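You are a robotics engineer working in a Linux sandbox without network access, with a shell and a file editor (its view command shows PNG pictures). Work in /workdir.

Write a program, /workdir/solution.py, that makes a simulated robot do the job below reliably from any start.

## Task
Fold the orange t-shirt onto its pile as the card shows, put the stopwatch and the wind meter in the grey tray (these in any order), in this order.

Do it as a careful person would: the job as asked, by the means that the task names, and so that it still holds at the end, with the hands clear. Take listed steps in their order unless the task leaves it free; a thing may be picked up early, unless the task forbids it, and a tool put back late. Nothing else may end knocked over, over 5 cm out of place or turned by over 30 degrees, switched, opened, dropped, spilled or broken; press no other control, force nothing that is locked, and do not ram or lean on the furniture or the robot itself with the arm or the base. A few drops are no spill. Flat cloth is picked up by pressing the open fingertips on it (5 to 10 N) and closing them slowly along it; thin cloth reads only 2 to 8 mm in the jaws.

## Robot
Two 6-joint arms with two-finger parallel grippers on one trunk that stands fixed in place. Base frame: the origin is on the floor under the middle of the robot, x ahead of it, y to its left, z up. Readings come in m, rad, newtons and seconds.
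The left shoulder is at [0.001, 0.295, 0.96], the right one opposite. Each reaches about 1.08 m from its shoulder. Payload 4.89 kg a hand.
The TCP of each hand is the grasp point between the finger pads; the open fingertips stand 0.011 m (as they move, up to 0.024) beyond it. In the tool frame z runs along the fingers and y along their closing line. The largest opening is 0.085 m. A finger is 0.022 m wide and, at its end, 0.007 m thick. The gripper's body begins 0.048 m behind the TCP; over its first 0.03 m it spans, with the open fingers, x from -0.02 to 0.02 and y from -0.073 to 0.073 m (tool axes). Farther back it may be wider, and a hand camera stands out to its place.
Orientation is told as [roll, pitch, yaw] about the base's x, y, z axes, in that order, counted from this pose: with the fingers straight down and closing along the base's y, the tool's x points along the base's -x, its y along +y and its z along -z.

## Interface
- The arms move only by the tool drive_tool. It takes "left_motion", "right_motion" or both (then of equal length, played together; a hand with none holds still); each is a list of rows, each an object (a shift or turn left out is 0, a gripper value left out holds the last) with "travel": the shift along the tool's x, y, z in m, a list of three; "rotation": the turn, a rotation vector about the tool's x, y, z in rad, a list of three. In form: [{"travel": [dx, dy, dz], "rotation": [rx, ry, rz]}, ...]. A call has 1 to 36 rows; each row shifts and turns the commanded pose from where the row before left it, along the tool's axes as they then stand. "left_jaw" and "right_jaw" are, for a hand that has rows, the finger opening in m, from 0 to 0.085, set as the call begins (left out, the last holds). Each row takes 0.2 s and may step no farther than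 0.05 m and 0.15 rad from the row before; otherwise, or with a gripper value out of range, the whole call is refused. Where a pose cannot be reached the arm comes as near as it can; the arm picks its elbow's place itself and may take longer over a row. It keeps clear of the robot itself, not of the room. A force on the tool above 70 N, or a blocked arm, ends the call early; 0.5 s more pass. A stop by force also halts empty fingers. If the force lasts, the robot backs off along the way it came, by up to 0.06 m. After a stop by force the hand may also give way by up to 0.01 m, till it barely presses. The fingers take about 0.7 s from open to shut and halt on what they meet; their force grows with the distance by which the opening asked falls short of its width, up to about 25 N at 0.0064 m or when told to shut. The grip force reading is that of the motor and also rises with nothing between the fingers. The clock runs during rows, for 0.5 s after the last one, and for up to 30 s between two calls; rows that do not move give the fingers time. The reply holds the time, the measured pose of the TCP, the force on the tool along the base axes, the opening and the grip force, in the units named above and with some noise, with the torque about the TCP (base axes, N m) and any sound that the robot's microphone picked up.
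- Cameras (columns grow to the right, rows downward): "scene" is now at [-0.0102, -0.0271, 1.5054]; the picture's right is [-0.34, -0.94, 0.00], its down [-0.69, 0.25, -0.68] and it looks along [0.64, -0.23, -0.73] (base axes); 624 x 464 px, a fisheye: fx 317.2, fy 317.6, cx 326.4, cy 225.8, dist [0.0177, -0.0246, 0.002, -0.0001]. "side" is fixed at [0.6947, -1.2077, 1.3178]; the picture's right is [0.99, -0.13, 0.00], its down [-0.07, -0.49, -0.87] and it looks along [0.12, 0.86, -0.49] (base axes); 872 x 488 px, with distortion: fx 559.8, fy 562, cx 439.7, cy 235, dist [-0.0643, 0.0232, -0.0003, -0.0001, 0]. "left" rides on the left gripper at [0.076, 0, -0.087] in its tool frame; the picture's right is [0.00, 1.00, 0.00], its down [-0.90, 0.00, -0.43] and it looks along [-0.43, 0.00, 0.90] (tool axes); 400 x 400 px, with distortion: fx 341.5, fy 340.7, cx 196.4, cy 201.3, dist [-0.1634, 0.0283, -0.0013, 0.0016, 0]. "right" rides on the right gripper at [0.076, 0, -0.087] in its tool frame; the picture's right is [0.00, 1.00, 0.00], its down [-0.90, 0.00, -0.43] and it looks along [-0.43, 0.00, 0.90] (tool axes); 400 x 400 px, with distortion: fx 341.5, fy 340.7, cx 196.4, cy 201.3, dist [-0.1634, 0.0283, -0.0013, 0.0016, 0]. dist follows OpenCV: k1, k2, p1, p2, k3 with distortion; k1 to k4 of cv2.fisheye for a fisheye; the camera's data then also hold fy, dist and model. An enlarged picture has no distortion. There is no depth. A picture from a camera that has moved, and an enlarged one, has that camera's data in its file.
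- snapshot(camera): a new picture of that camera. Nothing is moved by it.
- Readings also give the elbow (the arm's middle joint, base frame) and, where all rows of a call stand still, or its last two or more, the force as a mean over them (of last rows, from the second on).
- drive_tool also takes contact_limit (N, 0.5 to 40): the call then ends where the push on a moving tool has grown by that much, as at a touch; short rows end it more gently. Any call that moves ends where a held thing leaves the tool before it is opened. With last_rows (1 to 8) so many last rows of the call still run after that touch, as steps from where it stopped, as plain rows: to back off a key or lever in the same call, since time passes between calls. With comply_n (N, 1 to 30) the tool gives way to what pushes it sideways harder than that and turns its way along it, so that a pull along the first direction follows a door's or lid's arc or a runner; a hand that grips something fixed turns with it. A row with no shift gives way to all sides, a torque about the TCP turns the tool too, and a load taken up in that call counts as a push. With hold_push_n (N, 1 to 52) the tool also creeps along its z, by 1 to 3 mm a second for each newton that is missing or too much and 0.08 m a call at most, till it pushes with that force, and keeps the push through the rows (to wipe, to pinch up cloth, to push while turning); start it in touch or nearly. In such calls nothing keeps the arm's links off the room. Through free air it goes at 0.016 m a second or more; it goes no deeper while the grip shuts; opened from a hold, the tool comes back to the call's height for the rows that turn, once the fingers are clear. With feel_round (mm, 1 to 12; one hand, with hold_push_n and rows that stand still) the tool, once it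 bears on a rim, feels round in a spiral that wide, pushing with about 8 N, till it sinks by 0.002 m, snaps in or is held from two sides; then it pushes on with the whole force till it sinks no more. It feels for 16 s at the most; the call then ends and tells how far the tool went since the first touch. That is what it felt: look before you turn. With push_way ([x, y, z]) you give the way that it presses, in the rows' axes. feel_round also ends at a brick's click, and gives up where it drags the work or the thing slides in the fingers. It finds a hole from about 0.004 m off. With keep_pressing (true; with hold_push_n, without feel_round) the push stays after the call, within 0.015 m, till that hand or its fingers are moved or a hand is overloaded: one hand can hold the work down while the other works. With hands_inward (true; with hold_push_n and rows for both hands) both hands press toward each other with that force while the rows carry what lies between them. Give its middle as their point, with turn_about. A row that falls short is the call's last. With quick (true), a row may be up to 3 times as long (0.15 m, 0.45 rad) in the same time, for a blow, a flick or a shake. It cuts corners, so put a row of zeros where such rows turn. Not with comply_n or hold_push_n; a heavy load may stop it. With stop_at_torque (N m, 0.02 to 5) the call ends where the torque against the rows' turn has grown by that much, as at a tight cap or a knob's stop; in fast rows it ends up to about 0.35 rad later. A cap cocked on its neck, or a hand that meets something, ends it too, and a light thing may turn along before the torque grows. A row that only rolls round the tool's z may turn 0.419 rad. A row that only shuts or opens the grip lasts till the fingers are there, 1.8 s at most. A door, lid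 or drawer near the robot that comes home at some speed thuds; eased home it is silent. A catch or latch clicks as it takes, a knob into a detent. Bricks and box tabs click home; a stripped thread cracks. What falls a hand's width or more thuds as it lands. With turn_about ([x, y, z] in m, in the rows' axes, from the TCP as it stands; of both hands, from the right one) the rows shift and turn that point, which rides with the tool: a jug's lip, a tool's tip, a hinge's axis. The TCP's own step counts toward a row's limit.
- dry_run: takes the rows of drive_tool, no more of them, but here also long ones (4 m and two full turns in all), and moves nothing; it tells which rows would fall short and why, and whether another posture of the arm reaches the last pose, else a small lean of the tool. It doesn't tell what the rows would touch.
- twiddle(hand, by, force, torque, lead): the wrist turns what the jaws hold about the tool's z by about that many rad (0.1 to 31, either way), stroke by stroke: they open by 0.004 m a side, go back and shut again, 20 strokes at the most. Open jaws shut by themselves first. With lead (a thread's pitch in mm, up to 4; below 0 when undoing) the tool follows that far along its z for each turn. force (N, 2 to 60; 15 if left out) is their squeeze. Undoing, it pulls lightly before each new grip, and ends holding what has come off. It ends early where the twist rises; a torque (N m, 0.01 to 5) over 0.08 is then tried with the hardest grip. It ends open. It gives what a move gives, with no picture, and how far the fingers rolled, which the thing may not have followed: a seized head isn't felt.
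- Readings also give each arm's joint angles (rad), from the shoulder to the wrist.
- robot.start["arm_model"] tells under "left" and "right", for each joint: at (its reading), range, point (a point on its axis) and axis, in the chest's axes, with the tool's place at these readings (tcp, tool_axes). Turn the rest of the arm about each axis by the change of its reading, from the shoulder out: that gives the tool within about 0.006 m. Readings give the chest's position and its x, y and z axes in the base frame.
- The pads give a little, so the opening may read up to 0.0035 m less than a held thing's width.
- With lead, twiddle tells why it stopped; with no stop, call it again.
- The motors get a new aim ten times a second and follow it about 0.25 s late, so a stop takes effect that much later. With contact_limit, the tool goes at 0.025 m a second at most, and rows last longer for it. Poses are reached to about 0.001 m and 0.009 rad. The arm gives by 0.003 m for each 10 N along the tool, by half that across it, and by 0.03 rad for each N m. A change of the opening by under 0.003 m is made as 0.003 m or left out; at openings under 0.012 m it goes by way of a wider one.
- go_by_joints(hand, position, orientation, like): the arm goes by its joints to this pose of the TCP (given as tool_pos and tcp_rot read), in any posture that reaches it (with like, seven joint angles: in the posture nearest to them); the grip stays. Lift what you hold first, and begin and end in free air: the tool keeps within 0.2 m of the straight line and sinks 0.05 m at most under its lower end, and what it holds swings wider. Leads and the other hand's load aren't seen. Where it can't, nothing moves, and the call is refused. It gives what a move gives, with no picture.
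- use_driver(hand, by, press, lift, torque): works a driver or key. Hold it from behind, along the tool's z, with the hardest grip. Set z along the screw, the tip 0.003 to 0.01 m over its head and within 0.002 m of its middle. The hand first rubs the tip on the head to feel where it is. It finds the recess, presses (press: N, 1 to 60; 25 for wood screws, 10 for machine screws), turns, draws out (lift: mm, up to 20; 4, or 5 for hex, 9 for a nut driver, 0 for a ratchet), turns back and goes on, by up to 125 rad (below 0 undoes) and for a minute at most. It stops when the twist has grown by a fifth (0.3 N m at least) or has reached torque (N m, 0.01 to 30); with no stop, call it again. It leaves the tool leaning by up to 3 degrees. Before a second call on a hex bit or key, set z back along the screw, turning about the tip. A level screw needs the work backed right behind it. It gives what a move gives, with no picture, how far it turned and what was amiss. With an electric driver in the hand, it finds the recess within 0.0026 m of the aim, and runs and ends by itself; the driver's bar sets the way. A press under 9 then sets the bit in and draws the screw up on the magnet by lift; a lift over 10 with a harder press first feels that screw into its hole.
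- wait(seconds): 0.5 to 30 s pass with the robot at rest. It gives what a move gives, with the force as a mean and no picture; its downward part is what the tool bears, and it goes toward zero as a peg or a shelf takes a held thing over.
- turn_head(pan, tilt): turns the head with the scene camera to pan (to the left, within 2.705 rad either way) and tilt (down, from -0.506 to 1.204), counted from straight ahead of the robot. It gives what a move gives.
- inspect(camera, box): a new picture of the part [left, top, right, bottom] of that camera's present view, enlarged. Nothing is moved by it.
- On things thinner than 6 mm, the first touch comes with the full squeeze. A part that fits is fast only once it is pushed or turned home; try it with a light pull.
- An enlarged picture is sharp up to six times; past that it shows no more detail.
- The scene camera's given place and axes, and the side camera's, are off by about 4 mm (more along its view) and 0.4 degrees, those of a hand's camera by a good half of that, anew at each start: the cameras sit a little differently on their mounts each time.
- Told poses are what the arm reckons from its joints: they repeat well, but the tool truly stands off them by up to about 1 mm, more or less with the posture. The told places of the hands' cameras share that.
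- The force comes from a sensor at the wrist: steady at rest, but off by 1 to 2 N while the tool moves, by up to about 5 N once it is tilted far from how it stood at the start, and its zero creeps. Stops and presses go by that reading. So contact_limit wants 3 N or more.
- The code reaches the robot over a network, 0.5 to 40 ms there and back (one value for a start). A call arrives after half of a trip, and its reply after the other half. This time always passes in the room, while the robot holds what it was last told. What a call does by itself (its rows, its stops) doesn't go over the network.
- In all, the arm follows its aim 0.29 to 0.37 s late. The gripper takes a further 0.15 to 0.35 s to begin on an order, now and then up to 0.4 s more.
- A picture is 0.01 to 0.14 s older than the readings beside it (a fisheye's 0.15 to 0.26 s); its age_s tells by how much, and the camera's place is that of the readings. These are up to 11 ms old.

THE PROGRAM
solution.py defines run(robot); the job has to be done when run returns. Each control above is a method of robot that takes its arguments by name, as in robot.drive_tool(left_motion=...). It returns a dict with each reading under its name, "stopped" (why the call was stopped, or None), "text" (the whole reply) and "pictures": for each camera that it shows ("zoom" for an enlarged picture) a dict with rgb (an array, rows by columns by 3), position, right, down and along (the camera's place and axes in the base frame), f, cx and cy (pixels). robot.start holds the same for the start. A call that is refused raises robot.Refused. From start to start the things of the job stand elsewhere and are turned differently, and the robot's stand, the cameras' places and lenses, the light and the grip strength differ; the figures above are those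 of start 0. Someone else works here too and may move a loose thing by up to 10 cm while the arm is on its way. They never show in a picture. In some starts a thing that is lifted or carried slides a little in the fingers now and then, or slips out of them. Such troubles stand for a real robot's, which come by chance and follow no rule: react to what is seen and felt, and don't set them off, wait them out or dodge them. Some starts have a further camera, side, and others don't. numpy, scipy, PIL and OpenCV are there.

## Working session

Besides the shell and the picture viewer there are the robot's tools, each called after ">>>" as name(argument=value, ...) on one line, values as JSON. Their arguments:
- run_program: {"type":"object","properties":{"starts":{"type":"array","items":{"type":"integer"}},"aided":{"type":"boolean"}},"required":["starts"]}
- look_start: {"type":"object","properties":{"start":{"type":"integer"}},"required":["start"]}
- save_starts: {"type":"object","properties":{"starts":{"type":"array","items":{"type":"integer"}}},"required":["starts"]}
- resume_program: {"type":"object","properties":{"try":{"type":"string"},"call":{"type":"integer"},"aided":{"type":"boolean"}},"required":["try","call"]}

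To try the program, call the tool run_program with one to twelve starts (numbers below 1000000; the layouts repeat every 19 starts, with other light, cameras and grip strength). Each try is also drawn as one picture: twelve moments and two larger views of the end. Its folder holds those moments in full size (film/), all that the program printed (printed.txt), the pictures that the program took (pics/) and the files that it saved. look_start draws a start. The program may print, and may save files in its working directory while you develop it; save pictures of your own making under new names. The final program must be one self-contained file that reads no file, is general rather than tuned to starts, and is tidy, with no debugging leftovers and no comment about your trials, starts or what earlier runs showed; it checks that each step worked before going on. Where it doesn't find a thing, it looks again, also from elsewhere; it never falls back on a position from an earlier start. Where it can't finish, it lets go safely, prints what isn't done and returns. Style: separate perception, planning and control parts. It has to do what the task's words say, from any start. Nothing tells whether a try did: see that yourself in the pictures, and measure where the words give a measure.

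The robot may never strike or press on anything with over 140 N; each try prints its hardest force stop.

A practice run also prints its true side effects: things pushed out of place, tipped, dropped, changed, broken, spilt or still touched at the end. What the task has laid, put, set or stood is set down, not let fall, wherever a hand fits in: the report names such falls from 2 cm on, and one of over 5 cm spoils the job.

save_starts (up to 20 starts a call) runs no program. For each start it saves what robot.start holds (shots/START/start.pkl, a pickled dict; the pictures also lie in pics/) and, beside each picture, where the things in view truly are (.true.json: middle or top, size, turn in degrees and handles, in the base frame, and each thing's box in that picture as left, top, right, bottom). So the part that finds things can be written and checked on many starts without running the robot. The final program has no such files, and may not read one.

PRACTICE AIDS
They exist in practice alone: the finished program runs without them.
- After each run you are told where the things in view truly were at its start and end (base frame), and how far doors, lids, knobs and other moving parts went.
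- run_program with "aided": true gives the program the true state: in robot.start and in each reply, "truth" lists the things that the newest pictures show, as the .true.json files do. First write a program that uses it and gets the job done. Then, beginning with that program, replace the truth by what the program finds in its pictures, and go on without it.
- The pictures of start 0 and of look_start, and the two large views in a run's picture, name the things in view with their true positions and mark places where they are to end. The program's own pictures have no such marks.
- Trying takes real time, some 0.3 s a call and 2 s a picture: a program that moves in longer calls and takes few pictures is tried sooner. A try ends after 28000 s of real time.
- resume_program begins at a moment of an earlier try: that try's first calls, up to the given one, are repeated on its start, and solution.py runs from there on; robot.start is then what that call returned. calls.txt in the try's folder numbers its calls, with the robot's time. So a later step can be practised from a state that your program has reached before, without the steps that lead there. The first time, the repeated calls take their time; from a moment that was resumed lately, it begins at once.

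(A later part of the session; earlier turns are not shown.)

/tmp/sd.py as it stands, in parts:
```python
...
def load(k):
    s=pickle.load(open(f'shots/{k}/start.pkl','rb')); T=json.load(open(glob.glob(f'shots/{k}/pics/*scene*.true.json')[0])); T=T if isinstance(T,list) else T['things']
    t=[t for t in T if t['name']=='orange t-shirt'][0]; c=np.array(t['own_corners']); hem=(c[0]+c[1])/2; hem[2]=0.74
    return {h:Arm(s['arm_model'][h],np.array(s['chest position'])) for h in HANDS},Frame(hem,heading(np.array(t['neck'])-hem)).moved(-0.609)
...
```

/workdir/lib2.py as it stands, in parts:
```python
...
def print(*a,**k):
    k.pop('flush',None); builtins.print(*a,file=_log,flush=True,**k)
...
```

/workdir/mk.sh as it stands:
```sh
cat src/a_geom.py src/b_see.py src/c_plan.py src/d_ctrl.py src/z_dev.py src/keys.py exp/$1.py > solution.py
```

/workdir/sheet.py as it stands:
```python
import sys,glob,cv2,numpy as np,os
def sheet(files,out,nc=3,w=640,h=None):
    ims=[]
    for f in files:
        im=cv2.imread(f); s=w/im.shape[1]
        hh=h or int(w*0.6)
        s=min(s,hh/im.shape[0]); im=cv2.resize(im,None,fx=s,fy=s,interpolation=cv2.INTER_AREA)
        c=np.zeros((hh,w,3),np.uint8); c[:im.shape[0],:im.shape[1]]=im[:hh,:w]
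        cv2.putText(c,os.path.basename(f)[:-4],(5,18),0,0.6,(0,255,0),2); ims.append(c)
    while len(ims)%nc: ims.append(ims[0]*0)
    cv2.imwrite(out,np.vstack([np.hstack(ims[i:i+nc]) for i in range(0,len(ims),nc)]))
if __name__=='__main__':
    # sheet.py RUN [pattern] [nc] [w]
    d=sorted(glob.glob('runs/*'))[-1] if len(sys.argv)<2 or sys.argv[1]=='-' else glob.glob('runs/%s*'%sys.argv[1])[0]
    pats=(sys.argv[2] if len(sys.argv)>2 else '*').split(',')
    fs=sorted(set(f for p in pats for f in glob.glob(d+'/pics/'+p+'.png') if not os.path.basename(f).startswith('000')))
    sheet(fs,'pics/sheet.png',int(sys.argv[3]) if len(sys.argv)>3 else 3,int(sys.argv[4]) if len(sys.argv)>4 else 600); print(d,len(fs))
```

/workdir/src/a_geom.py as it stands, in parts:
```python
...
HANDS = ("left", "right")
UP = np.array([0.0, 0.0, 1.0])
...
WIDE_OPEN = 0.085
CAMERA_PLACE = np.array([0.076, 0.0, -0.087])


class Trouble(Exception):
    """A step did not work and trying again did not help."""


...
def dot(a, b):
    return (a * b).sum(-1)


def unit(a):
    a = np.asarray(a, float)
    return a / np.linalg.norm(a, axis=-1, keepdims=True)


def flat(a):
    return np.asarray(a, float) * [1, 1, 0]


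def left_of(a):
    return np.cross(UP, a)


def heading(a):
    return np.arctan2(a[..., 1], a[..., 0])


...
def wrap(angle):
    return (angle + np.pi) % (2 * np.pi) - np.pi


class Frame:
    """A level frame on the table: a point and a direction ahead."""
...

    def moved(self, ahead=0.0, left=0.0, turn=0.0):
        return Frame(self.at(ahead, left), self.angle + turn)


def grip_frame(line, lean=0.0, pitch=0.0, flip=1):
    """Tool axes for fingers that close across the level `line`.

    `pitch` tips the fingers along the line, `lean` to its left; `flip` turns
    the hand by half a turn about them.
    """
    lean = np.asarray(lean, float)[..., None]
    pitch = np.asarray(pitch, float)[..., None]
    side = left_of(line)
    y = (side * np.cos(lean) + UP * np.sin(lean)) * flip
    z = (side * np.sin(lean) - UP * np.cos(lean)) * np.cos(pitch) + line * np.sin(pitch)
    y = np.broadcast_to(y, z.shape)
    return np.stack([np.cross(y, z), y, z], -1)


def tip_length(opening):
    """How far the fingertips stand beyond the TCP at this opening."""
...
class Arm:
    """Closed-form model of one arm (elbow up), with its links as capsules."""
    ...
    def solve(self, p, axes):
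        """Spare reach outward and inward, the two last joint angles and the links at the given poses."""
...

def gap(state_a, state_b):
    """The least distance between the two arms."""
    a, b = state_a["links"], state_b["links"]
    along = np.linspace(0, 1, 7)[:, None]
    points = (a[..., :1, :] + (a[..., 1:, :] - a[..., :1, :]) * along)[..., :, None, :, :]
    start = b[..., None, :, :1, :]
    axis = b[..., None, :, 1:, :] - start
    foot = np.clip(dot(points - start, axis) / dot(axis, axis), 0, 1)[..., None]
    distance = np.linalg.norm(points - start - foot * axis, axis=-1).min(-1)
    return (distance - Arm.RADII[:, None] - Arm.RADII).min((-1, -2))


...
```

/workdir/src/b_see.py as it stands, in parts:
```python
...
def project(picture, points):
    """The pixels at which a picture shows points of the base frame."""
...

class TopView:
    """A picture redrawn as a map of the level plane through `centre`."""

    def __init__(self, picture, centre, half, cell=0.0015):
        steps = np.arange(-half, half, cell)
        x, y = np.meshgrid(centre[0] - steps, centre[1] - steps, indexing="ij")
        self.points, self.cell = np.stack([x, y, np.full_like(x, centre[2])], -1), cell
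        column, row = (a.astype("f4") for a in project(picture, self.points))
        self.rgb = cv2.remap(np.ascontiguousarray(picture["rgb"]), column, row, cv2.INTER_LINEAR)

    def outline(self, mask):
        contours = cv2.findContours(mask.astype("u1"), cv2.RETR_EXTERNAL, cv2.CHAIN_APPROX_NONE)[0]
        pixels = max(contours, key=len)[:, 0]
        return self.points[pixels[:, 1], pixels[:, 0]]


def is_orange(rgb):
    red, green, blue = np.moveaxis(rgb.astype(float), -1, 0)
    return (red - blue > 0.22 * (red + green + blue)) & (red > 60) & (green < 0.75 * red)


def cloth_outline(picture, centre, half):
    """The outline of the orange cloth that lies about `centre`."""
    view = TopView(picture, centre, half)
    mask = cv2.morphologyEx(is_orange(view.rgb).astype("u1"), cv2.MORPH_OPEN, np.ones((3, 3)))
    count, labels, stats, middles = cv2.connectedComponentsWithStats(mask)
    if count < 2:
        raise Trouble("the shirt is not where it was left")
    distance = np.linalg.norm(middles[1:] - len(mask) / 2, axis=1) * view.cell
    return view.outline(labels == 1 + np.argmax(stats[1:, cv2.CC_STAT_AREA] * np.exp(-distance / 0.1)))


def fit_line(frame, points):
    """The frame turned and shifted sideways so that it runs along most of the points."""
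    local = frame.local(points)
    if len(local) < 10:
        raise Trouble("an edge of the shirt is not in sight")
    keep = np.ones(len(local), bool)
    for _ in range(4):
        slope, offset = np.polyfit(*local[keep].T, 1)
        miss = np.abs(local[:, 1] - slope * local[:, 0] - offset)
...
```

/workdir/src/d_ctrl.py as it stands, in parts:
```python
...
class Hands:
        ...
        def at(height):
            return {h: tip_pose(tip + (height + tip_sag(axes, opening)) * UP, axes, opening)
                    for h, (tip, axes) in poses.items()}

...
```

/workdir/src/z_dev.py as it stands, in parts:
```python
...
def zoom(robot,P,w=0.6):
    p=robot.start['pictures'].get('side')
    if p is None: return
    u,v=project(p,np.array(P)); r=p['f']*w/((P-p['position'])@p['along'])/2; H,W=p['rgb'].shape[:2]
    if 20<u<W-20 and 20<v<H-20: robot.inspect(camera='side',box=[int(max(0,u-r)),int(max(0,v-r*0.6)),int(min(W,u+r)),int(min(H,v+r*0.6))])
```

View /tmp/s.png

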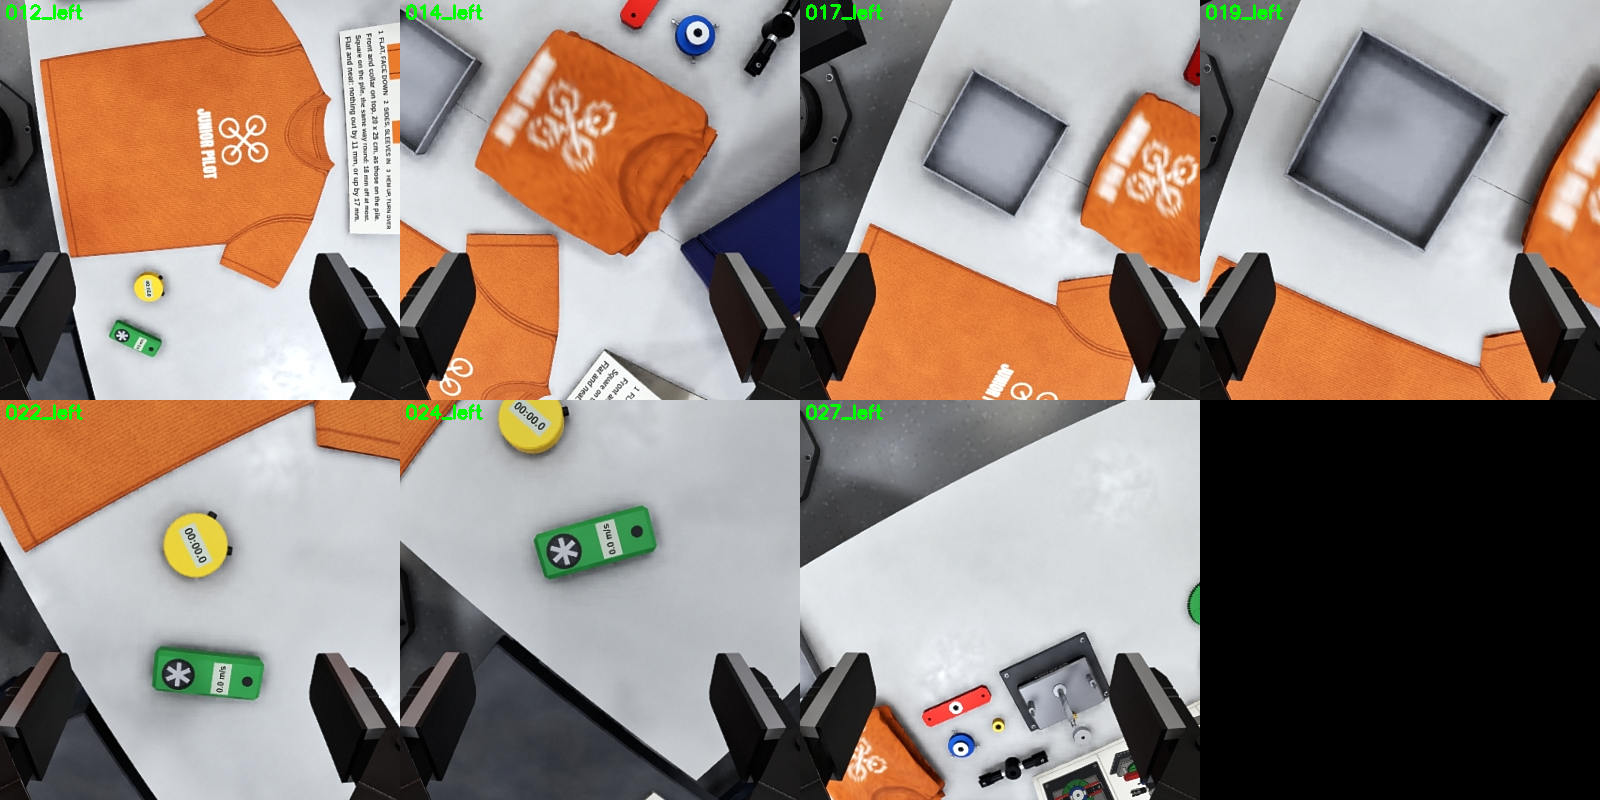

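>>> run_program(starts=[19,25,30,32,48,54], aided=true)

```text
start 19: the program ran to its end; ended at 54 s after 26 calls; force stops 0; side effects: none; picture: runs/021_start19/film.png
truly, at the start (base frame, m): orange t-shirt middle [0.869, -0.23, 0.742], its own corners (two of the hem, then the upper outer ends) [[0.609, -0.047, 0.742], [0.609, -0.412, 0.743], [0.996, -0.504, 0.743], [0.996, 0.045, 0.743]], the middle of its top edge [1.093, -0.23, 0.742], 100% lying open; stopwatch middle [0.806, -0.457, 0.749], turned -58.0 degrees; grey tray top [0.738, 0.119, 0.744], turned -106.0 degrees; wind meter middle [0.794, -0.681, 0.749], turned 108.0 degrees; open day tray middle [0.738, 0.119, 0.752], turned -106.0 degrees; spare receiver pack middle [0.19, -0.67, 0.74], turned 5.0 degrees; leaflet middle [0.449, -1.03, 0.863], turned -90.0 degrees; spare servo pack middle [0.06, -0.67, 0.74], turned -6.0 degrees; folded orange t-shirt middle [0.97, 0.178, 0.771], turned -89.0 degrees; folded orange t-shirt middle [0.978, 0.182, 0.75], turned -91.0 degrees
truly, at the end (base frame, m): orange t-shirt middle [0.869, -0.23, 0.742], its own corners (two of the hem, then the upper outer ends) [[0.609, -0.047, 0.742], [0.609, -0.412, 0.743], [0.996, -0.504, 0.743], [0.996, 0.045, 0.743]], the middle of its top edge [1.093, -0.23, 0.742], 100% lying open; stopwatch middle [0.806, -0.457, 0.749], turned -58.0 degrees; grey tray top [0.738, 0.119, 0.744], turned -106.0 degrees; wind meter middle [0.794, -0.681, 0.749], turned 108.0 degrees; bearing block middle [0.925, 0.385, 0.746], turned -90.0 degrees; shaft collar middle [0.99, 0.435, 0.747], turned -90.0 degrees; swash plate middle [0.995, 0.355, 0.749], turned -90.0 degrees; head thumb nut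 middle [1.08, 0.56, 0.746], turned 90.0 degrees; new gear middle [0.955, 0.86, 0.751], turned -90.0 degrees; rotor head middle [1.08, 0.42, 0.755], turned -90.0 degrees
truly, parts that move: blue tool box lid turns from 0 (shut) to 100 (open) degrees: -0 at the start, -0 to -0 on the way, -0 at the end

start 25: the program ran to its end; ended at 56 s after 26 calls; force stops 0; side effects: none; picture: runs/021_start25/film.png
truly, at the start (base frame, m): orange t-shirt middle [0.869, -0.33, 0.742], its own corners (two of the hem, then the upper outer ends) [[0.609, -0.147, 0.742], [0.61, -0.512, 0.743], [0.996, -0.604, 0.743], [0.996, -0.055, 0.743]], the middle of its top edge [1.093, -0.33, 0.742], 100% lying open; stopwatch middle [0.822, -0.599, 0.749], turned -54.0 degrees; grey tray top [0.715, -0.002, 0.744], turned -88.0 degrees; wind meter middle [0.693, -0.597, 0.749], turned 92.0 degrees; open day tray middle [0.715, -0.002, 0.752], turned -88.0 degrees
truly, at the end (base frame, m): orange t-shirt middle [0.869, -0.33, 0.742], its own corners (two of the hem, then the upper outer ends) [[0.609, -0.147, 0.742], [0.61, -0.512, 0.743], [0.996, -0.604, 0.743], [0.996, -0.055, 0.743]], the middle of its top edge [1.093, -0.33, 0.742], 100% lying open; stopwatch middle [0.822, -0.599, 0.749], turned -54.0 degrees; grey tray top [0.715, -0.002, 0.744], turned -88.0 degrees; wind meter middle [0.693, -0.597, 0.749], turned 92.0 degrees; bearing block middle [0.925, 0.285, 0.746], turned -90.0 degrees; shaft collar middle [0.99, 0.335, 0.747], turned -90.0 degrees; swash plate middle [0.995, 0.255, 0.749], turned -90.0 degrees; head thumb nut middle [1.08, 0.46, 0.746], turned 90.0 degrees; new gear middle [0.955, 0.76, 0.751], turned -90.0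 degrees; rotor head middle [1.08, 0.32, 0.755], turned -90.0 degrees
truly, parts that move: blue tool box lid turns from 0 (shut) to 100 (open) degrees: -0 at the start, -0 to -0 on the way, -0 at the end

start 30: the program ran to its end; ended at 53 s after 26 calls; force stops 0; side effects: none; picture: runs/021_start30/film.png
truly, at the start (base frame, m): orange t-shirt middle [0.706, 0.523, 0.742], its own corners (two of the hem, then the upper outer ends) [[0.394, 0.468, 0.742], [0.652, 0.21, 0.743], [0.99, 0.418, 0.743], [0.602, 0.806, 0.743]], the middle of its top edge [0.865, 0.681, 0.742], 100% lying open; stopwatch middle [0.982, 0.229, 0.749], turned 21.0 degrees; grey tray top [0.347, 0.62, 0.744], turned -45.0 degrees; wind meter middle [0.889, 0.19, 0.749], turned -137.0 degrees; open day tray middle [0.347, 0.62, 0.752], turned -45.0 degrees; spare receiver pack middle [0.537, -0.269, 0.74], turned 50.0 degrees; folded orange t-shirt middle [0.49, 0.882, 0.771], turned -44.0 degrees; folded orange t-shirt middle [0.493, 0.891, 0.75], turned -46.0 degrees
truly, at the end (base frame, m): orange t-shirt middle [0.706, 0.523, 0.742], its own corners (two of the hem, then the upper outer ends) [[0.394, 0.468, 0.742], [0.652, 0.21, 0.743], [0.99, 0.418, 0.743], [0.602, 0.806, 0.743]], the middle of its top edge [0.865, 0.681, 0.742], 100% lying open; stopwatch middle [0.982, 0.229, 0.749], turned 21.0 degrees; grey tray top [0.347, 0.62, 0.744], turned -45.0 degrees; wind meter middle [0.889, 0.19, 0.749], turned -137.0 degrees; bearing block middle [0.311, 0.997, 0.746], turned -45.0 degrees; shaft collar middle [0.322, 1.078, 0.747], turned -45.0 degrees; swash plate middle [0.382, 1.025, 0.749], turned -45.0 degrees; new gear middle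 [-0.004, 1.354, 0.751], turned -45.0 degrees; rotor head middle [0.396, 1.131, 0.755], turned -45.0 degrees
truly, parts that move: blue tool box lid turns from 0 (shut) to 100 (open) degrees: -0 at the start, -0 to -0 on the way, -0 at the end

start 32: the program ran to its end; ended at 52 s after 26 calls; force stops 0; side effects: none; picture: runs/021_start32/film.png
truly, at the start (base frame, m): orange t-shirt middle [0.742, 0.487, 0.742], its own corners (two of the hem, then the upper outer ends) [[0.429, 0.433, 0.742], [0.687, 0.175, 0.743], [1.026, 0.383, 0.743], [0.637, 0.771, 0.743]], the middle of its top edge [0.9, 0.646, 0.742], 100% lying open; stopwatch middle [0.875, 0.29, 0.749], turned -65.0 degrees; grey tray top [0.398, 0.585, 0.744], turned -43.0 degrees; wind meter middle [0.992, 0.259, 0.749], turned 40.0 degrees; open day tray middle [0.398, 0.585, 0.752], turned -43.0 degrees; folded orange t-shirt middle [0.525, 0.846, 0.771], turned -44.0 degrees; folded orange t-shirt middle [0.528, 0.856, 0.75], turned -46.0 degrees; spare receiver pack middle [0.573, -0.304, 0.74], turned 50.0 degrees
truly, at the end (base frame, m): orange t-shirt middle [0.742, 0.487, 0.742], its own corners (two of the hem, then the upper outer ends) [[0.429, 0.433, 0.742], [0.687, 0.175, 0.743], [1.026, 0.383, 0.743], [0.637, 0.771, 0.743]], the middle of its top edge [0.9, 0.646, 0.742], 100% lying open; stopwatch middle [0.875, 0.29, 0.749], turned -65.0 degrees; grey tray top [0.398, 0.585, 0.744], turned -43.0 degrees; wind meter middle [0.992, 0.259, 0.749], turned 40.0 degrees; bearing block middle [0.346, 0.962, 0.746], turned -45.0 degrees; shaft collar middle [0.357, 1.043, 0.747], turned -45.0 degrees; swash plate middle [0.417, 0.99, 0.749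], turned -45.0 degrees; new gear middle [0.032, 1.319, 0.751], turned -45.0 degrees; rotor head middle [0.431, 1.096, 0.755], turned -45.0 degrees
truly, parts that move: blue tool box lid turns from 0 (shut) to 100 (open) degrees: -0 at the start, -0 to -0 on the way, -0 at the end; blue tool box latch turns from 0 (shut) to 80 (open) degrees: -0 at the start, -0 to -0 on the way, -0 at the end

start 48: the program ran to its end; ended at 55 s after 26 calls; force stops 0; side effects: none; picture: runs/021_start48/film.png
truly, at the start (base frame, m): orange t-shirt middle [0.869, -0.28, 0.742], its own corners (two of the hem, then the upper outer ends) [[0.609, -0.097, 0.742], [0.61, -0.462, 0.743], [0.996, -0.554, 0.743], [0.996, -0.005, 0.743]], the middle of its top edge [1.093, -0.28, 0.742], 100% lying open; stopwatch middle [0.796, -0.565, 0.749], turned -108.0 degrees; grey tray top [0.733, 0.056, 0.744], turned -102.0 degrees; wind meter middle [0.689, -0.679, 0.749], turned -102.0 degrees; open day tray middle [0.733, 0.056, 0.752], turned -102.0 degrees
truly, at the end (base frame, m): orange t-shirt middle [0.869, -0.28, 0.742], its own corners (two of the hem, then the upper outer ends) [[0.609, -0.097, 0.742], [0.61, -0.462, 0.743], [0.996, -0.554, 0.743], [0.996, -0.005, 0.743]], the middle of its top edge [1.093, -0.28, 0.742], 100% lying open; stopwatch middle [0.796, -0.565, 0.749], turned -108.0 degrees; grey tray top [0.733, 0.056, 0.744], turned -102.0 degrees; wind meter middle [0.689, -0.679, 0.749], turned -102.0 degrees; bearing block middle [0.925, 0.335, 0.746], turned -90.0 degrees; shaft collar middle [0.99, 0.385, 0.747], turned -90.0 degrees; swash plate middle [0.995, 0.305, 0.749], turned -90.0 degrees; head thumb nut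 middle [1.08, 0.51, 0.746], turned 90.0 degrees; new gear middle [0.955, 0.81, 0.751], turned -90.0 degrees; rotor head middle [1.08, 0.37, 0.755], turned -90.0 degrees
truly, parts that move: blue tool box lid turns from 0 (shut) to 100 (open) degrees: -0 at the start, -0 to -0 on the way, -0 at the end

start 54: the program ran to its end; ended at 54 s after 26 calls; force stops 0; side effects: none; picture: runs/021_start54/film.png
truly, at the start (base frame, m): orange t-shirt middle [0.869, -0.23, 0.742], its own corners (two of the hem, then the upper outer ends) [[0.609, -0.047, 0.742], [0.609, -0.412, 0.743], [0.996, -0.504, 0.743], [0.996, 0.045, 0.743]], the middle of its top edge [1.093, -0.23, 0.742], 100% lying open; stopwatch middle [0.864, -0.522, 0.749], turned -111.0 degrees; grey tray top [0.734, 0.089, 0.744], turned -94.0 degrees; wind meter middle [0.757, -0.481, 0.749], turned 70.0 degrees; open day tray middle [0.734, 0.089, 0.752], turned -94.0 degrees
truly, at the end (base frame, m): orange t-shirt middle [0.869, -0.23, 0.742], its own corners (two of the hem, then the upper outer ends) [[0.609, -0.047, 0.742], [0.609, -0.412, 0.743], [0.996, -0.504, 0.743], [0.996, 0.045, 0.743]], the middle of its top edge [1.093, -0.23, 0.742], 100% lying open; stopwatch middle [0.864, -0.522, 0.749], turned -111.0 degrees; grey tray top [0.734, 0.089, 0.744], turned -94.0 degrees; wind meter middle [0.757, -0.481, 0.749], turned 70.0 degrees; bearing block middle [0.925, 0.385, 0.746], turned -90.0 degrees; swash plate middle [0.995, 0.355, 0.749], turned -90.0 degrees; head thumb nut middle [1.08, 0.56, 0.746], turned 90.0 degrees; new gear middle [0.955, 0.86, 0.751], turned -90.0 degrees; rotor head middle [1.08, 0.42, 0.755], turned -90.0 degrees
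truly, parts that move: blue tool box lid turns from 0 (shut) to 100 (open) degrees: -0 at the start, -0 to -0 on the way, -0 at the end
```

```bash
cd /workdir && for k in 0 1 2 3 4 5 6 9 11 13; do echo $k $(grep -E "^(TRUE|LAID)" runs/016_start$k/log.txt | head -2| cut -c1-150); done; python3 -c "
from sheet import sheet; import glob
fs=[sorted(glob.glob('runs/016_start%d/pics/*zoom.png'%k)) for k in (0,1,4,9,3,2)]; fs=[f[-1] for f in fs if f]
sheet(fs[:4]+[sorted(glob.glob('runs/016_start%d/pics/*left.png'%k))[-1] for k in (0,1,4,9)],'/tmp/s.png',4,480,360)"
```

```text
0 TRUE top 0.036 [[71, 43, 3], [80, -44, 2], [46, 44, 27], [34, 8, 6], [106, 6, 2]] LAID L 0.242 W 0.200 [-0.008 -0.003] turn -1.0 [0.191, 0.195, 0.201, 0.213, 0.209]
1 TRUE top 0.037 [[64, 48, 3], [71, -36, 9], [61, 32, 19], [43, 4, 12], [118, -5, 2]] LAID L 0.254 W 0.208 [-0.003 -0.002] turn 1.5 [0.197, 0.201, 0.209, 0.22, 0.216]
2 TRUE top 0.041 [[77, 39, 5], [87, -87, 2], [65, 23, 15], [27, -9, 5], [116, -2, 2]] LAID L 0.249 W 0.213 [-0.003 -0.012] turn 1.5 [0.196, 0.204, 0.213, 0.221, 0.22]
3 TRUE top 0.040 [[86, 61, 5], [56, -15, 4], [29, 65, 28], [24, 1, 13], [107, 15, 2]] LAID L 0.246 W 0.197 [-0.009 -0. ] turn 0.5 [0.186, 0.194, 0.2, 0.201, 0.198]
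4 TRUE top 0.044 [[60, 55, 3], [55, -14, 15], [35, 7, 11], [48, -39, 31], [106, -7, 2]] LAID L 0.241 W 0.204 [-0.005 0.005] turn 1.0 [0.194, 0.201, 0.209, 0.213, 0.206]
5 TRUE top 0.036 [[73, 42, 7], [45, -27, 14], [35, -15, 12], [41, -50, 24], [109, 4, 2]] LAID L 0.254 W 0.202 [-0.01 0. ] turn 1.0 [0.197, 0.196, 0.205, 0.21, 0.212]
6 TRUE top 0.041 [[99, 82, 6], [53, -111, -39], [96, -87, 2], [82, 38, 5], [122, 13, 2]] LAID L 0.252 W 0.248 [ 0. -0.002] turn -1.0 [0.207, 0.232, 0.255, 0.264, 0.247]
9 TRUE top 0.036 [[64, 44, 4], [51, -12, 11], [42, 65, 28], [40, 23, 15], [118, 8, 2]] LAID L 0.256 W 0.197 [-0.002 0.002] turn -3.3 [0.185, 0.192, 0.2, 0.197, 0.193]
11 TRUE top 0.036 [[76, 25, 5], [90, -71, 5], [42, -6, 11], [41, -40, 13], [109, 8, 2]] LAID L 0.245 W 0.213 [-0.008 -0.005] turn 4.0 [0.197, 0.206, 0.216, 0.222, 0.221]
13 TRUE top 0.039 [[71, 39, 10], [74, -62, 5], [22, -23, 5], [49, -15, 21], [105, -1, 2]] LAID L 0.248 W 0.212 [-0.009 0.001] turn 1.5 [0.199, 0.206, 0.213, 0.223, 0.229]
```

View /tmp/s.png

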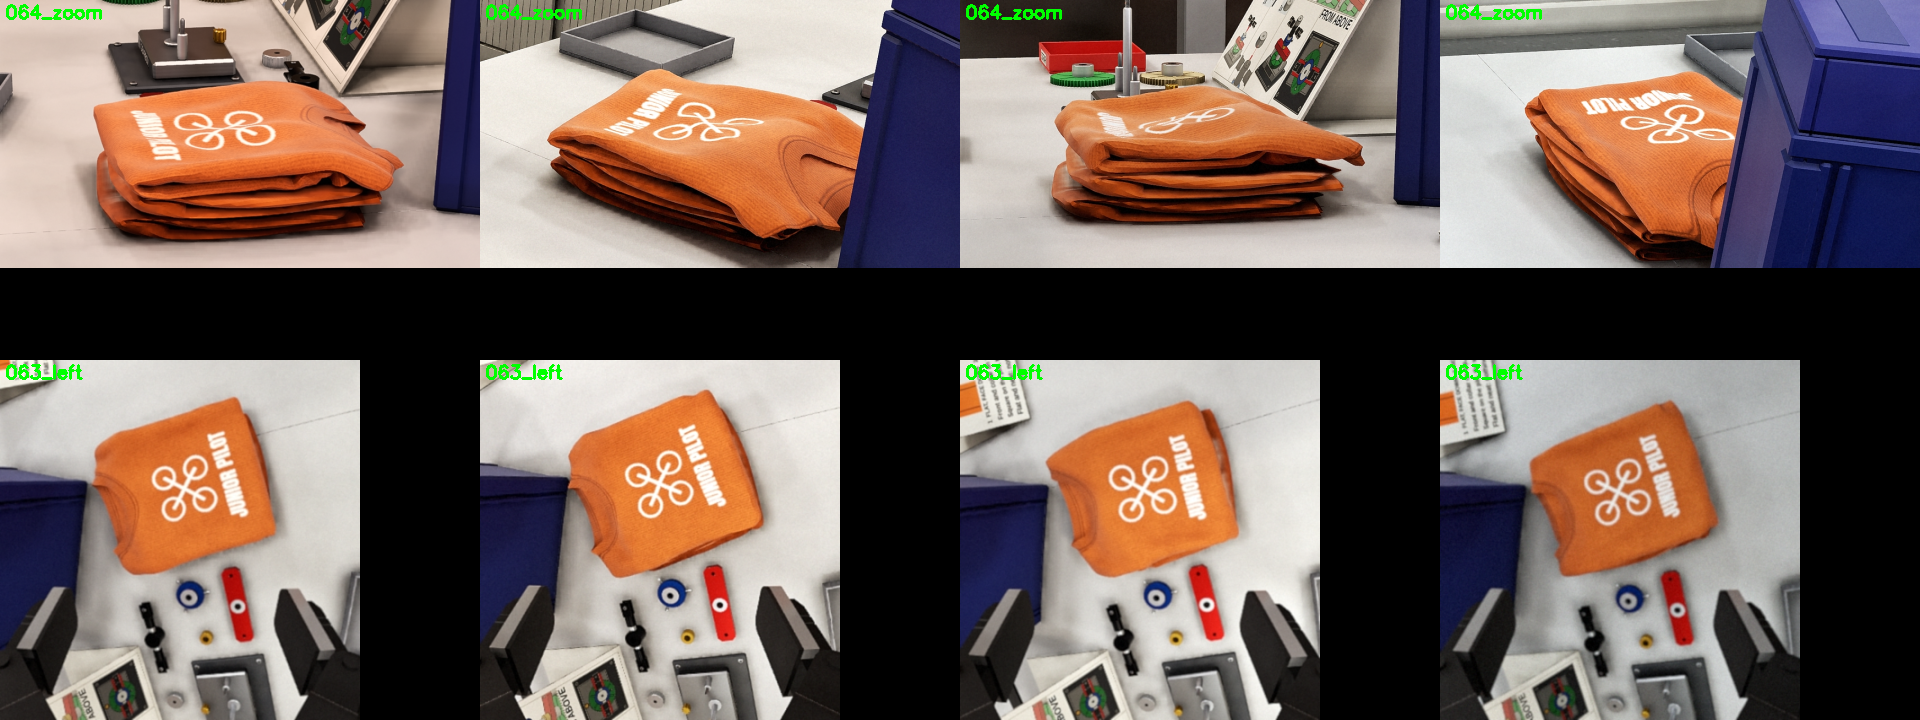

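```bash
cd /workdir && mkdir -p old && cp src/a_geom.py src/b_see.py src/c_plan.py src/d_ctrl.py old/ && mv src/old_* old/ && python3 - <<'E'
s=open('src/a_geom.py').read()
s=s.replace('''CAMERA_PLACE = np.array([0.076, 0.0, -0.087])
''','''CAMERA_PLACE = np.array([0.076, 0.0, -0.087])

SHIRT, PILE, TRAY, STOPWATCH, WIND_METER = "t-shirt", "pile", "tray", "stopwatch", "wind meter"
SIZES = {SHIRT: (0.49, 0.55, 0.003), PILE: (0.244, 0.215, 0.041), TRAY: (0.14, 0.14, 0.025),
         STOPWATCH: (0.055, 0.055, 0.018), WIND_METER: (0.10, 0.04, 0.019)}     # length, width, height
''')
s=s.replace('''    def moved(self, ahead=0.0, left=0.0, turn=0.0):
        return Frame(self.at(ahead, left), self.angle + turn)
''','''    def moved(self, ahead=0.0, left=0.0, turn=0.0):
        return Frame(self.at(ahead, left), self.angle + turn)

    def toward(self, goal, share):
        return Frame(self.origin + share * flat(goal.origin - self.origin),
                     self.angle + share * wrap(goal.angle - self.angle))

    def facing(self, angle, step):
        """The frame turned by whole steps so that it points most nearly along `angle`."""
        return self.moved(turn=step * np.round(wrap(angle - self.angle) / step))

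    def grid(self, length, width, count=7):
        """Points that cover a rectangle about the origin."""
        steps = np.linspace(-0.5, 0.5, count)
        return self.at(length * steps[:, None, None], width * steps[:, None]).reshape(-1, 3)

    def outside(self, points, length, width):
        """How far points lie outside a rectangle about the origin."""
        return np.linalg.norm(np.maximum(np.abs(self.local(points)) - [length / 2, width / 2], 0), axis=-1)
''')
s=s.replace('''def left_of(a):
    return np.cross(UP, a)
''','''def distance(a, b):
    """The level distance between points."""
    return np.linalg.norm(flat(a - b), axis=-1)


def left_of(a):
    return a[..., [1, 0, 2]] * [-1, 1, 0]
''')
s=s.replace('''    distance = np.linalg.norm(points - start - foot * axis, axis=-1).min(-1)
    return (distance - Arm''','''    apart = np.linalg.norm(points - start - foot * axis, axis=-1).min(-1)
    return (apart - Arm''')
s=s.replace('''

def gap(state_a''','''
    def spheres(self, p, axes):
        """Rows of centre and radius that enclose the arm and its open fingers."""
        fingers = [[p + axes @ [0, 0.058 * side, -0.06], p + axes @ [0, 0.048 * side, 0.008]] for side in (-1, 1)]
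        links = np.concatenate([self.solve(p, axes)["links"][:-2], fingers, [[self.base, self.base - 0.17 * UP]]])
        centres = links[:, :1] + (links[:, 1:] - links[:, :1]) * np.linspace(0, 1, 9)[:, None]
        radii = np.r_[self.RADII[:5] + 0.022, self.RADII[5:7], 0.018, 0.018, 0.085]
        return np.column_stack([centres.reshape(-1, 3), radii.repeat(9)])


def gap(state_a''')
open('src/a_geom.py','w').write(s)
s=open('src/b_see.py').read()
s=s[:s.index('class TopView')]+'''class TopView:
    """A map of the level plane through `centre`, drawn from pictures; the table's white is 1."""

    def __init__(self, centre, half, cell, picture=None):
        steps = np.arange(-half, half, cell)
        x, y = np.meshgrid(centre[0] - steps, centre[1] - steps, indexing="ij")
        self.points, self.cell = np.stack([x, y, np.full_like(x, centre[2])], -1), cell
        self.centre = np.array(centre, float)
        self.rgb, self.sharpness = np.zeros(self.points.shape, "f4"), np.zeros(x.shape)
        if picture is not None:
            self.add(picture)

    @property
    def seen(self):
        return self.sharpness > 0

    def add(self, picture):
        """Draw in what a picture shows better than the earlier ones, leaving out what the arms hide."""
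        rgb, eye = picture["rgb"].astype("f4"), np.asarray(picture["position"])
        light = rgb.min(-1)
        white = np.median(rgb[light >= np.percentile(light, 80)], axis=0)
        column, row = (a.astype("f4") for a in project(picture, self.points))
        rays = unit(self.points - eye)
        facing = rays @ np.asarray(picture["along"])
        shown = (facing > 0.55) & (column > 2) & (column < rgb.shape[1] - 3) & (row > 2) & (row < rgb.shape[0] - 3)
        for *centre, radius in picture["arms"]:
            shown &= rays @ (centre - eye) < np.sqrt(max(dot(centre - eye, centre - eye) - radius**2, 0))
        sharpness = shown * facing * rays[..., 2] / (self.centre[2] - eye[2])
        better = sharpness > self.sharpness
        self.rgb[better] = cv2.remap(rgb / white, column, row, cv2.INTER_LINEAR)[better]
        self.sharpness[better] = sharpness[better]

    def cells(self, points):
        """The indices of the cells in which points lie."""
        index = np.round((self.points[0, 0] - points)[..., :2] / self.cell).astype(int)
        return tuple(np.moveaxis(index.clip(0, len(self.points) - 1), -1, 0))

    def morph(self, mask, how, size):
        kernel = cv2.getStructuringElement(cv2.MORPH_ELLIPSE, (int(size / self.cell) | 1,) * 2)
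        return cv2.morphologyEx(mask.astype("u1"), how, kernel) > 0

    def blobs(self, mask, least, most):
        """The patches of a mask, holes filled, whose area lies between the bounds; the most central first."""
        patches = []
        for contour in cv2.findContours(mask.astype("u1"), cv2.RETR_EXTERNAL, cv2.CHAIN_APPROX_NONE)[0]:
            if least < cv2.contourArea(contour) * self.cell**2 < most:
                patches.append(cv2.drawContours(np.zeros(mask.shape, "u1"), [contour], 0, 1, -1) > 0)
        return sorted(patches, key=lambda patch: distance(self.middle(patch), self.centre))

    def middle(self, patch):
        return self.points[patch].mean(0)

    def outline(self, patch):
        pixels = max(cv2.findContours(patch.astype("u1"), cv2.RETR_EXTERNAL, cv2.CHAIN_APPROX_NONE)[0], key=len)
        return self.points[pixels[:, 0, 1], pixels[:, 0, 0]]

    def colour(self, name):
        """Where the map has the colour of the thing named."""
        red, green, blue = np.moveaxis(self.rgb, -1, 0)
        if name == STOPWATCH:
            return (green - blue > 0.35 * green + 0.05) & (green > 0.75 * red) & (green < 1.15 * red)
        if name == WIND_METER:
            return (green - red > 0.25 * green + 0.03) & (green - blue > 0.15 * green)
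        orange = (red - blue > 0.22 * (red + green + blue)) & (red > 0.25) & (green < 0.75 * red)
        return self.morph(orange, cv2.MORPH_OPEN, 3 * self.cell)

    def bare(self):
        """Where the map shows nothing but the table's white, in light or shade."""
        return (self.rgb.min(-1) > 0.62) & (np.ptp(self.rgb, axis=-1) < 0.16)


def fit_box(outline, angle):
    """The middle of a folded shape that points about along `angle`, with its length and width."""
    def misfit(trial):
        local = Frame(outline[0], trial).local(outline)
        edges = np.percentile(local, [4, 96], axis=0)
        return np.minimum(np.abs(local[:, None] - edges).min((1, 2)), 0.012).mean()

    frame = Frame(outline[0], min(angle + np.radians(np.arange(-25, 25, 0.25)), key=misfit))
    local = frame.local(outline)
    low, high = np.percentile(local, [4, 96], axis=0)
    x, y = (local - (low + high) / 2).T
    sides, ends = np.abs(x) < 0.4 * (high - low)[0], np.abs(y) < 0.4 * (high - low)[1]
    right, left = np.median(local[sides & (y < 0), 1]), np.median(local[sides & (y > 0), 1])
    near, far = np.median(local[ends & (x < 0), 0]), np.percentile(local[ends & (x > 0), 0], 92)
    return frame.moved((near + far) / 2, (left + right) / 2), far - near, left - right


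def find_shirt(view):
    """The spread shirt's frame: at the middle of its hem, pointing to the collar."""
    for patch in view.blobs(view.colour(SHIRT), 0.14, 0.28):
        points = view.points[patch][::23]

        def symmetry(frame):
            return patch[view.cells(points - 2 * frame.local(points)[:, 1:] * frame.left)].mean()

        frame = max((Frame(view.middle(patch), angle) for angle in np.radians(np.arange(0, 180))), key=symmetry)
        x, y = frame.local(points).T
        frame = frame.moved(turn=np.pi * ((x * y**2).mean() < 0))
        for _ in range(2):
            x, y = frame.local(view.outline(patch)).T
            hem = np.median(x[(x < x.min() + 0.05) & (np.abs(y) < 0.14)])
            body = (x > hem + 0.03) & (x < hem + 0.24)
            sides = [np.polyfit(x[body & (side * y > 0)] - hem, y[body & (side * y > 0)], 1) for side in (-1, 1)]
            slope, offset = np.mean(sides, 0)
            frame = frame.moved(hem, offset, np.arctan(slope))
        return frame


def find_pile(view):
    """The pile's middle, pointing to the collars: away from the print, which lies toward the fold."""
    for patch in view.blobs(view.colour(PILE), 0.035, 0.09):
        white = view.morph(patch, cv2.MORPH_ERODE, 0.02) & (view.rgb[..., 2] > 0.45)
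        if white.any():
            return fit_box(view.outline(patch), heading(view.middle(patch) - view.middle(white)))[0]


def find_small(view, name):
    """The middle of the wind meter, pointing along it, or of the stopwatch, pointing to its buttons."""
    length, width, _ = SIZES[name]
    mask = view.morph(view.colour(name), cv2.MORPH_CLOSE, 0.015)
    for patch in view.blobs(mask, 0.35 * length * width, 2 * length * width):
        middle, sides, angle = cv2.minAreaRect(view.points[patch][:, :2].astype("f4"))
        if abs(max(sides) - length) > 0.025 or min(sides) > width + 0.025:
            continue
        frame = Frame([*middle, view.centre[2]], np.radians(angle + 90 * (sides[1] > sides[0])))
        if name == STOPWATCH:
            ring = np.abs(distance(view.points, frame.origin) - width / 2 - 0.003) < 0.003
            buttons = ring & view.seen & (view.rgb.max(-1) < 0.33)
            if buttons.any():
                frame = Frame(frame.origin, heading(view.middle(buttons) - frame.origin))
        return frame


def find_tray(view):
    """The tray's middle, square with its walls: a grey square that is darker than its rim on all four sides."""
    band, half = max(2.5 * view.cell, 0.003), SIZES[TRAY][0] / 2 - 0.003
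    light = np.where(view.seen, view.rgb.mean(-1), 0.7).astype("f4")
    steps = np.arange(-int(0.11 / view.cell), int(0.11 / view.cell) + 1) * view.cell
    offsets = -np.stack(np.meshgrid(steps, steps, [0], indexing="ij"), -1)[:, :, 0]

    def mean_over(image, where):
        return cv2.filter2D(image.astype("f4"), -1, (where / where.sum()).astype("f4"))

    grey = (np.ptp(view.rgb, axis=-1) < 0.14) & (light > 0.42) & view.seen
    floor = mean_over(grey, distance(offsets, 0) < 0.045) > 0.9

    def best_at(angle):
        contrasts = []
        for wall in angle + np.arange(4) * np.pi / 2:
            out, along = np.moveaxis(Frame([0, 0, 0], wall).local(offsets), -1, 0)
            outer, inner = (np.maximum(1 - np.abs((out - half) / band - side) * 2, 0) * (np.abs(along) < 0.055)
                            for side in (0.5, -0.5))
            contrasts.append(mean_over(light, outer) - mean_over(light, inner))
        score = floor * (np.min(contrasts, 0) + 0.25 * np.mean(contrasts, 0))
        return score.max(), angle, view.points.reshape(-1, 3)[score.argmax()]

    rough = max(map(best_at, np.radians(np.arange(0, 90, 4))), key=lambda fit: fit[0])
    score, angle, middle = max(map(best_at, rough[1] + np.radians(np.arange(-3, 4))), key=lambda fit: fit[0])
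    if score > 0.12:
        return Frame(middle, angle)


def find(name, view):
    """The frame of the thing named, or None where the map does not show it."""
    if name in (STOPWATCH, WIND_METER):
        return find_small(view, name)
    return {SHIRT: find_shirt, PILE: find_pile, TRAY: find_tray}[name](view)
'''
open('src/b_see.py','w').write(s)
E
cat > tp.py <<'E'
import pickle,glob,sys,time
exec(open('src/a_geom.py').read()+open('src/b_see.py').read())
N={'orange t-shirt':SHIRT,'folded orange t-shirt':PILE,'open day tray':TRAY,'stopwatch':STOPWATCH,'wind meter':WIND_METER}
def truth(d):
    T={t['name']:t for t in sorted([t for p in d['pics'] for t in p['truth'] if 'centre' in t],key=lambda t:t['centre'][2])}; o={}
    for n,m in N.items():
        t=T[n]
        if m==SHIRT: c=np.array(t['own_corners']); hem=(c[0]+c[1])/2; o[m]=Frame(hem,heading(np.array(t['neck'])-hem))
        else: o[m]=Frame(t['centre'],np.radians(t['yaw']+90))
    return o
def err(m,T,f):
    if f is None: return 'None'
    f=f.facing(T.angle,{TRAY:np.pi/2,WIND_METER:np.pi}.get(m,2*np.pi)); return '%4.0f%4.0f%4.0f°'%(*1000*T.local(f.origin),np.degrees(wrap(f.angle-T.angle)))
maps=[]
for f in sorted(glob.glob('runs/02[01]*/data.pkl')):
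    d=pickle.load(open(f,'rb')); arms={h:Arm(d['model'][h],np.array(d['chest'])) for h in HANDS}; T=truth(d)
    for p in d['pics']: p['arms']=np.vstack([arms[h].spheres(*p['poses'][h]) for h in HANDS])
    t0=time.time(); M=TopView([0.55,0,0.75],1.3,0.005)
    for p in d['pics'][:3]: M.add(p)
    if abs(T[SHIRT].angle)>0.3: M.add(d['pics'][5])
    t1=time.time(); print(f[5:16],'coarse',' | '.join(err(m,T[m],find(m,M)) for m in T),'t %.1f %.1f'%(t1-t0,time.time()-t1))
    im=(M.rgb*220).clip(0,255).astype('u1'); maps.append(np.hstack([im,np.where(M.bare()[...,None],np.uint8([0,200,255]),im)])[40:330,:,::-1]); o=[]
    for p in d['pics'][3:-1]:
        m=N[p['tag']]; c=T[m].origin.copy(); c[2]=0.74+SIZES[m][2]
        if m==SHIRT: c=T[m].at(0.25)
        v=TopView(c+[0.004,-0.003,0],*{SHIRT:(0.4,0.002),PILE:(0.22,0.0015),TRAY:(0.15,0.001)}.get(m,(0.15,0.001)),p); o.append(err(m,T[m],find(m,v)))
    print('            fine  ',' | '.join(o))
cv2.imwrite('/tmp/s.png',np.vstack([np.hstack(maps[i:i+2]) for i in (0,2,4)]))
E
python3 tp.py
```

```text
020_start27 coarse    2   6   2° | None |   -3  -2   0° |    9   8 136° | None t 0.5 3.4
            fine      0  22  -6° |    1  -1  -3° |   -1   1   0° |   -1   1   0° |   -0   2   1° |   -0  -2   0°
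021_start19 coarse    1   5   0° |   13   7  -1° |  552 929  34° |   -5   8 103° |    2  -7  -2° t 0.4 3.5
            fine      8 -23   7° |    1   0  -1° |    3   2   1° |    3   1   1° |    2  -4  -4° |   -3   5  -0°
021_start25 coarse    0   6   0° |   20   4  -1° |  836 718  12° |   -1   6 105° |   -2  -2  -2° t 0.3 3.3
            fine      4  -3  -0° |    1   4   1° |    4  -2   0° |    3  -1   0° |   -1  -3   3° |   -1   3  -1°
021_start30 coarse   -1   1   0° | None | -242-1201  -5° | None |    1   1   2° t 0.4 3.3
            fine      3  24  -8° |    0  -1  -1° |    1  -1   0° |    1  -2   0° |   -0   0   7° |    0   1   1°
021_start32 coarse   -1   3   0° | None |   -2   2   0° | None |    5  -4 -10° t 0.5 3.2
            fine     -8  36 -11° |   -1   0  -2° |   -4   1   0° |   -4   1   0° |   -3   1   2° |    2   2  -0°
021_start48 coarse   10   1  -0° |   40  11  -1° |  669 928  10° |    5  -3  85° |   14  -6  -5° t 0.3 3.6
            fine      3 -24   6° |   -5  -2  -1° |   -1  -2   2° |   -1  -2  -2° |    0  -5  -2° |    0  -5   0°
021_start54 coarse    8  10   2° |   34  26   2° |  753 856  19° |    6  15  84° |  -21 -13   2° t 0.3 3.4
            fine     -3 -35  12° |   -5   2  -1° |   -2   2   0° |   -1   1   0° |   -3   1  -4° |    2  -1   0°
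```

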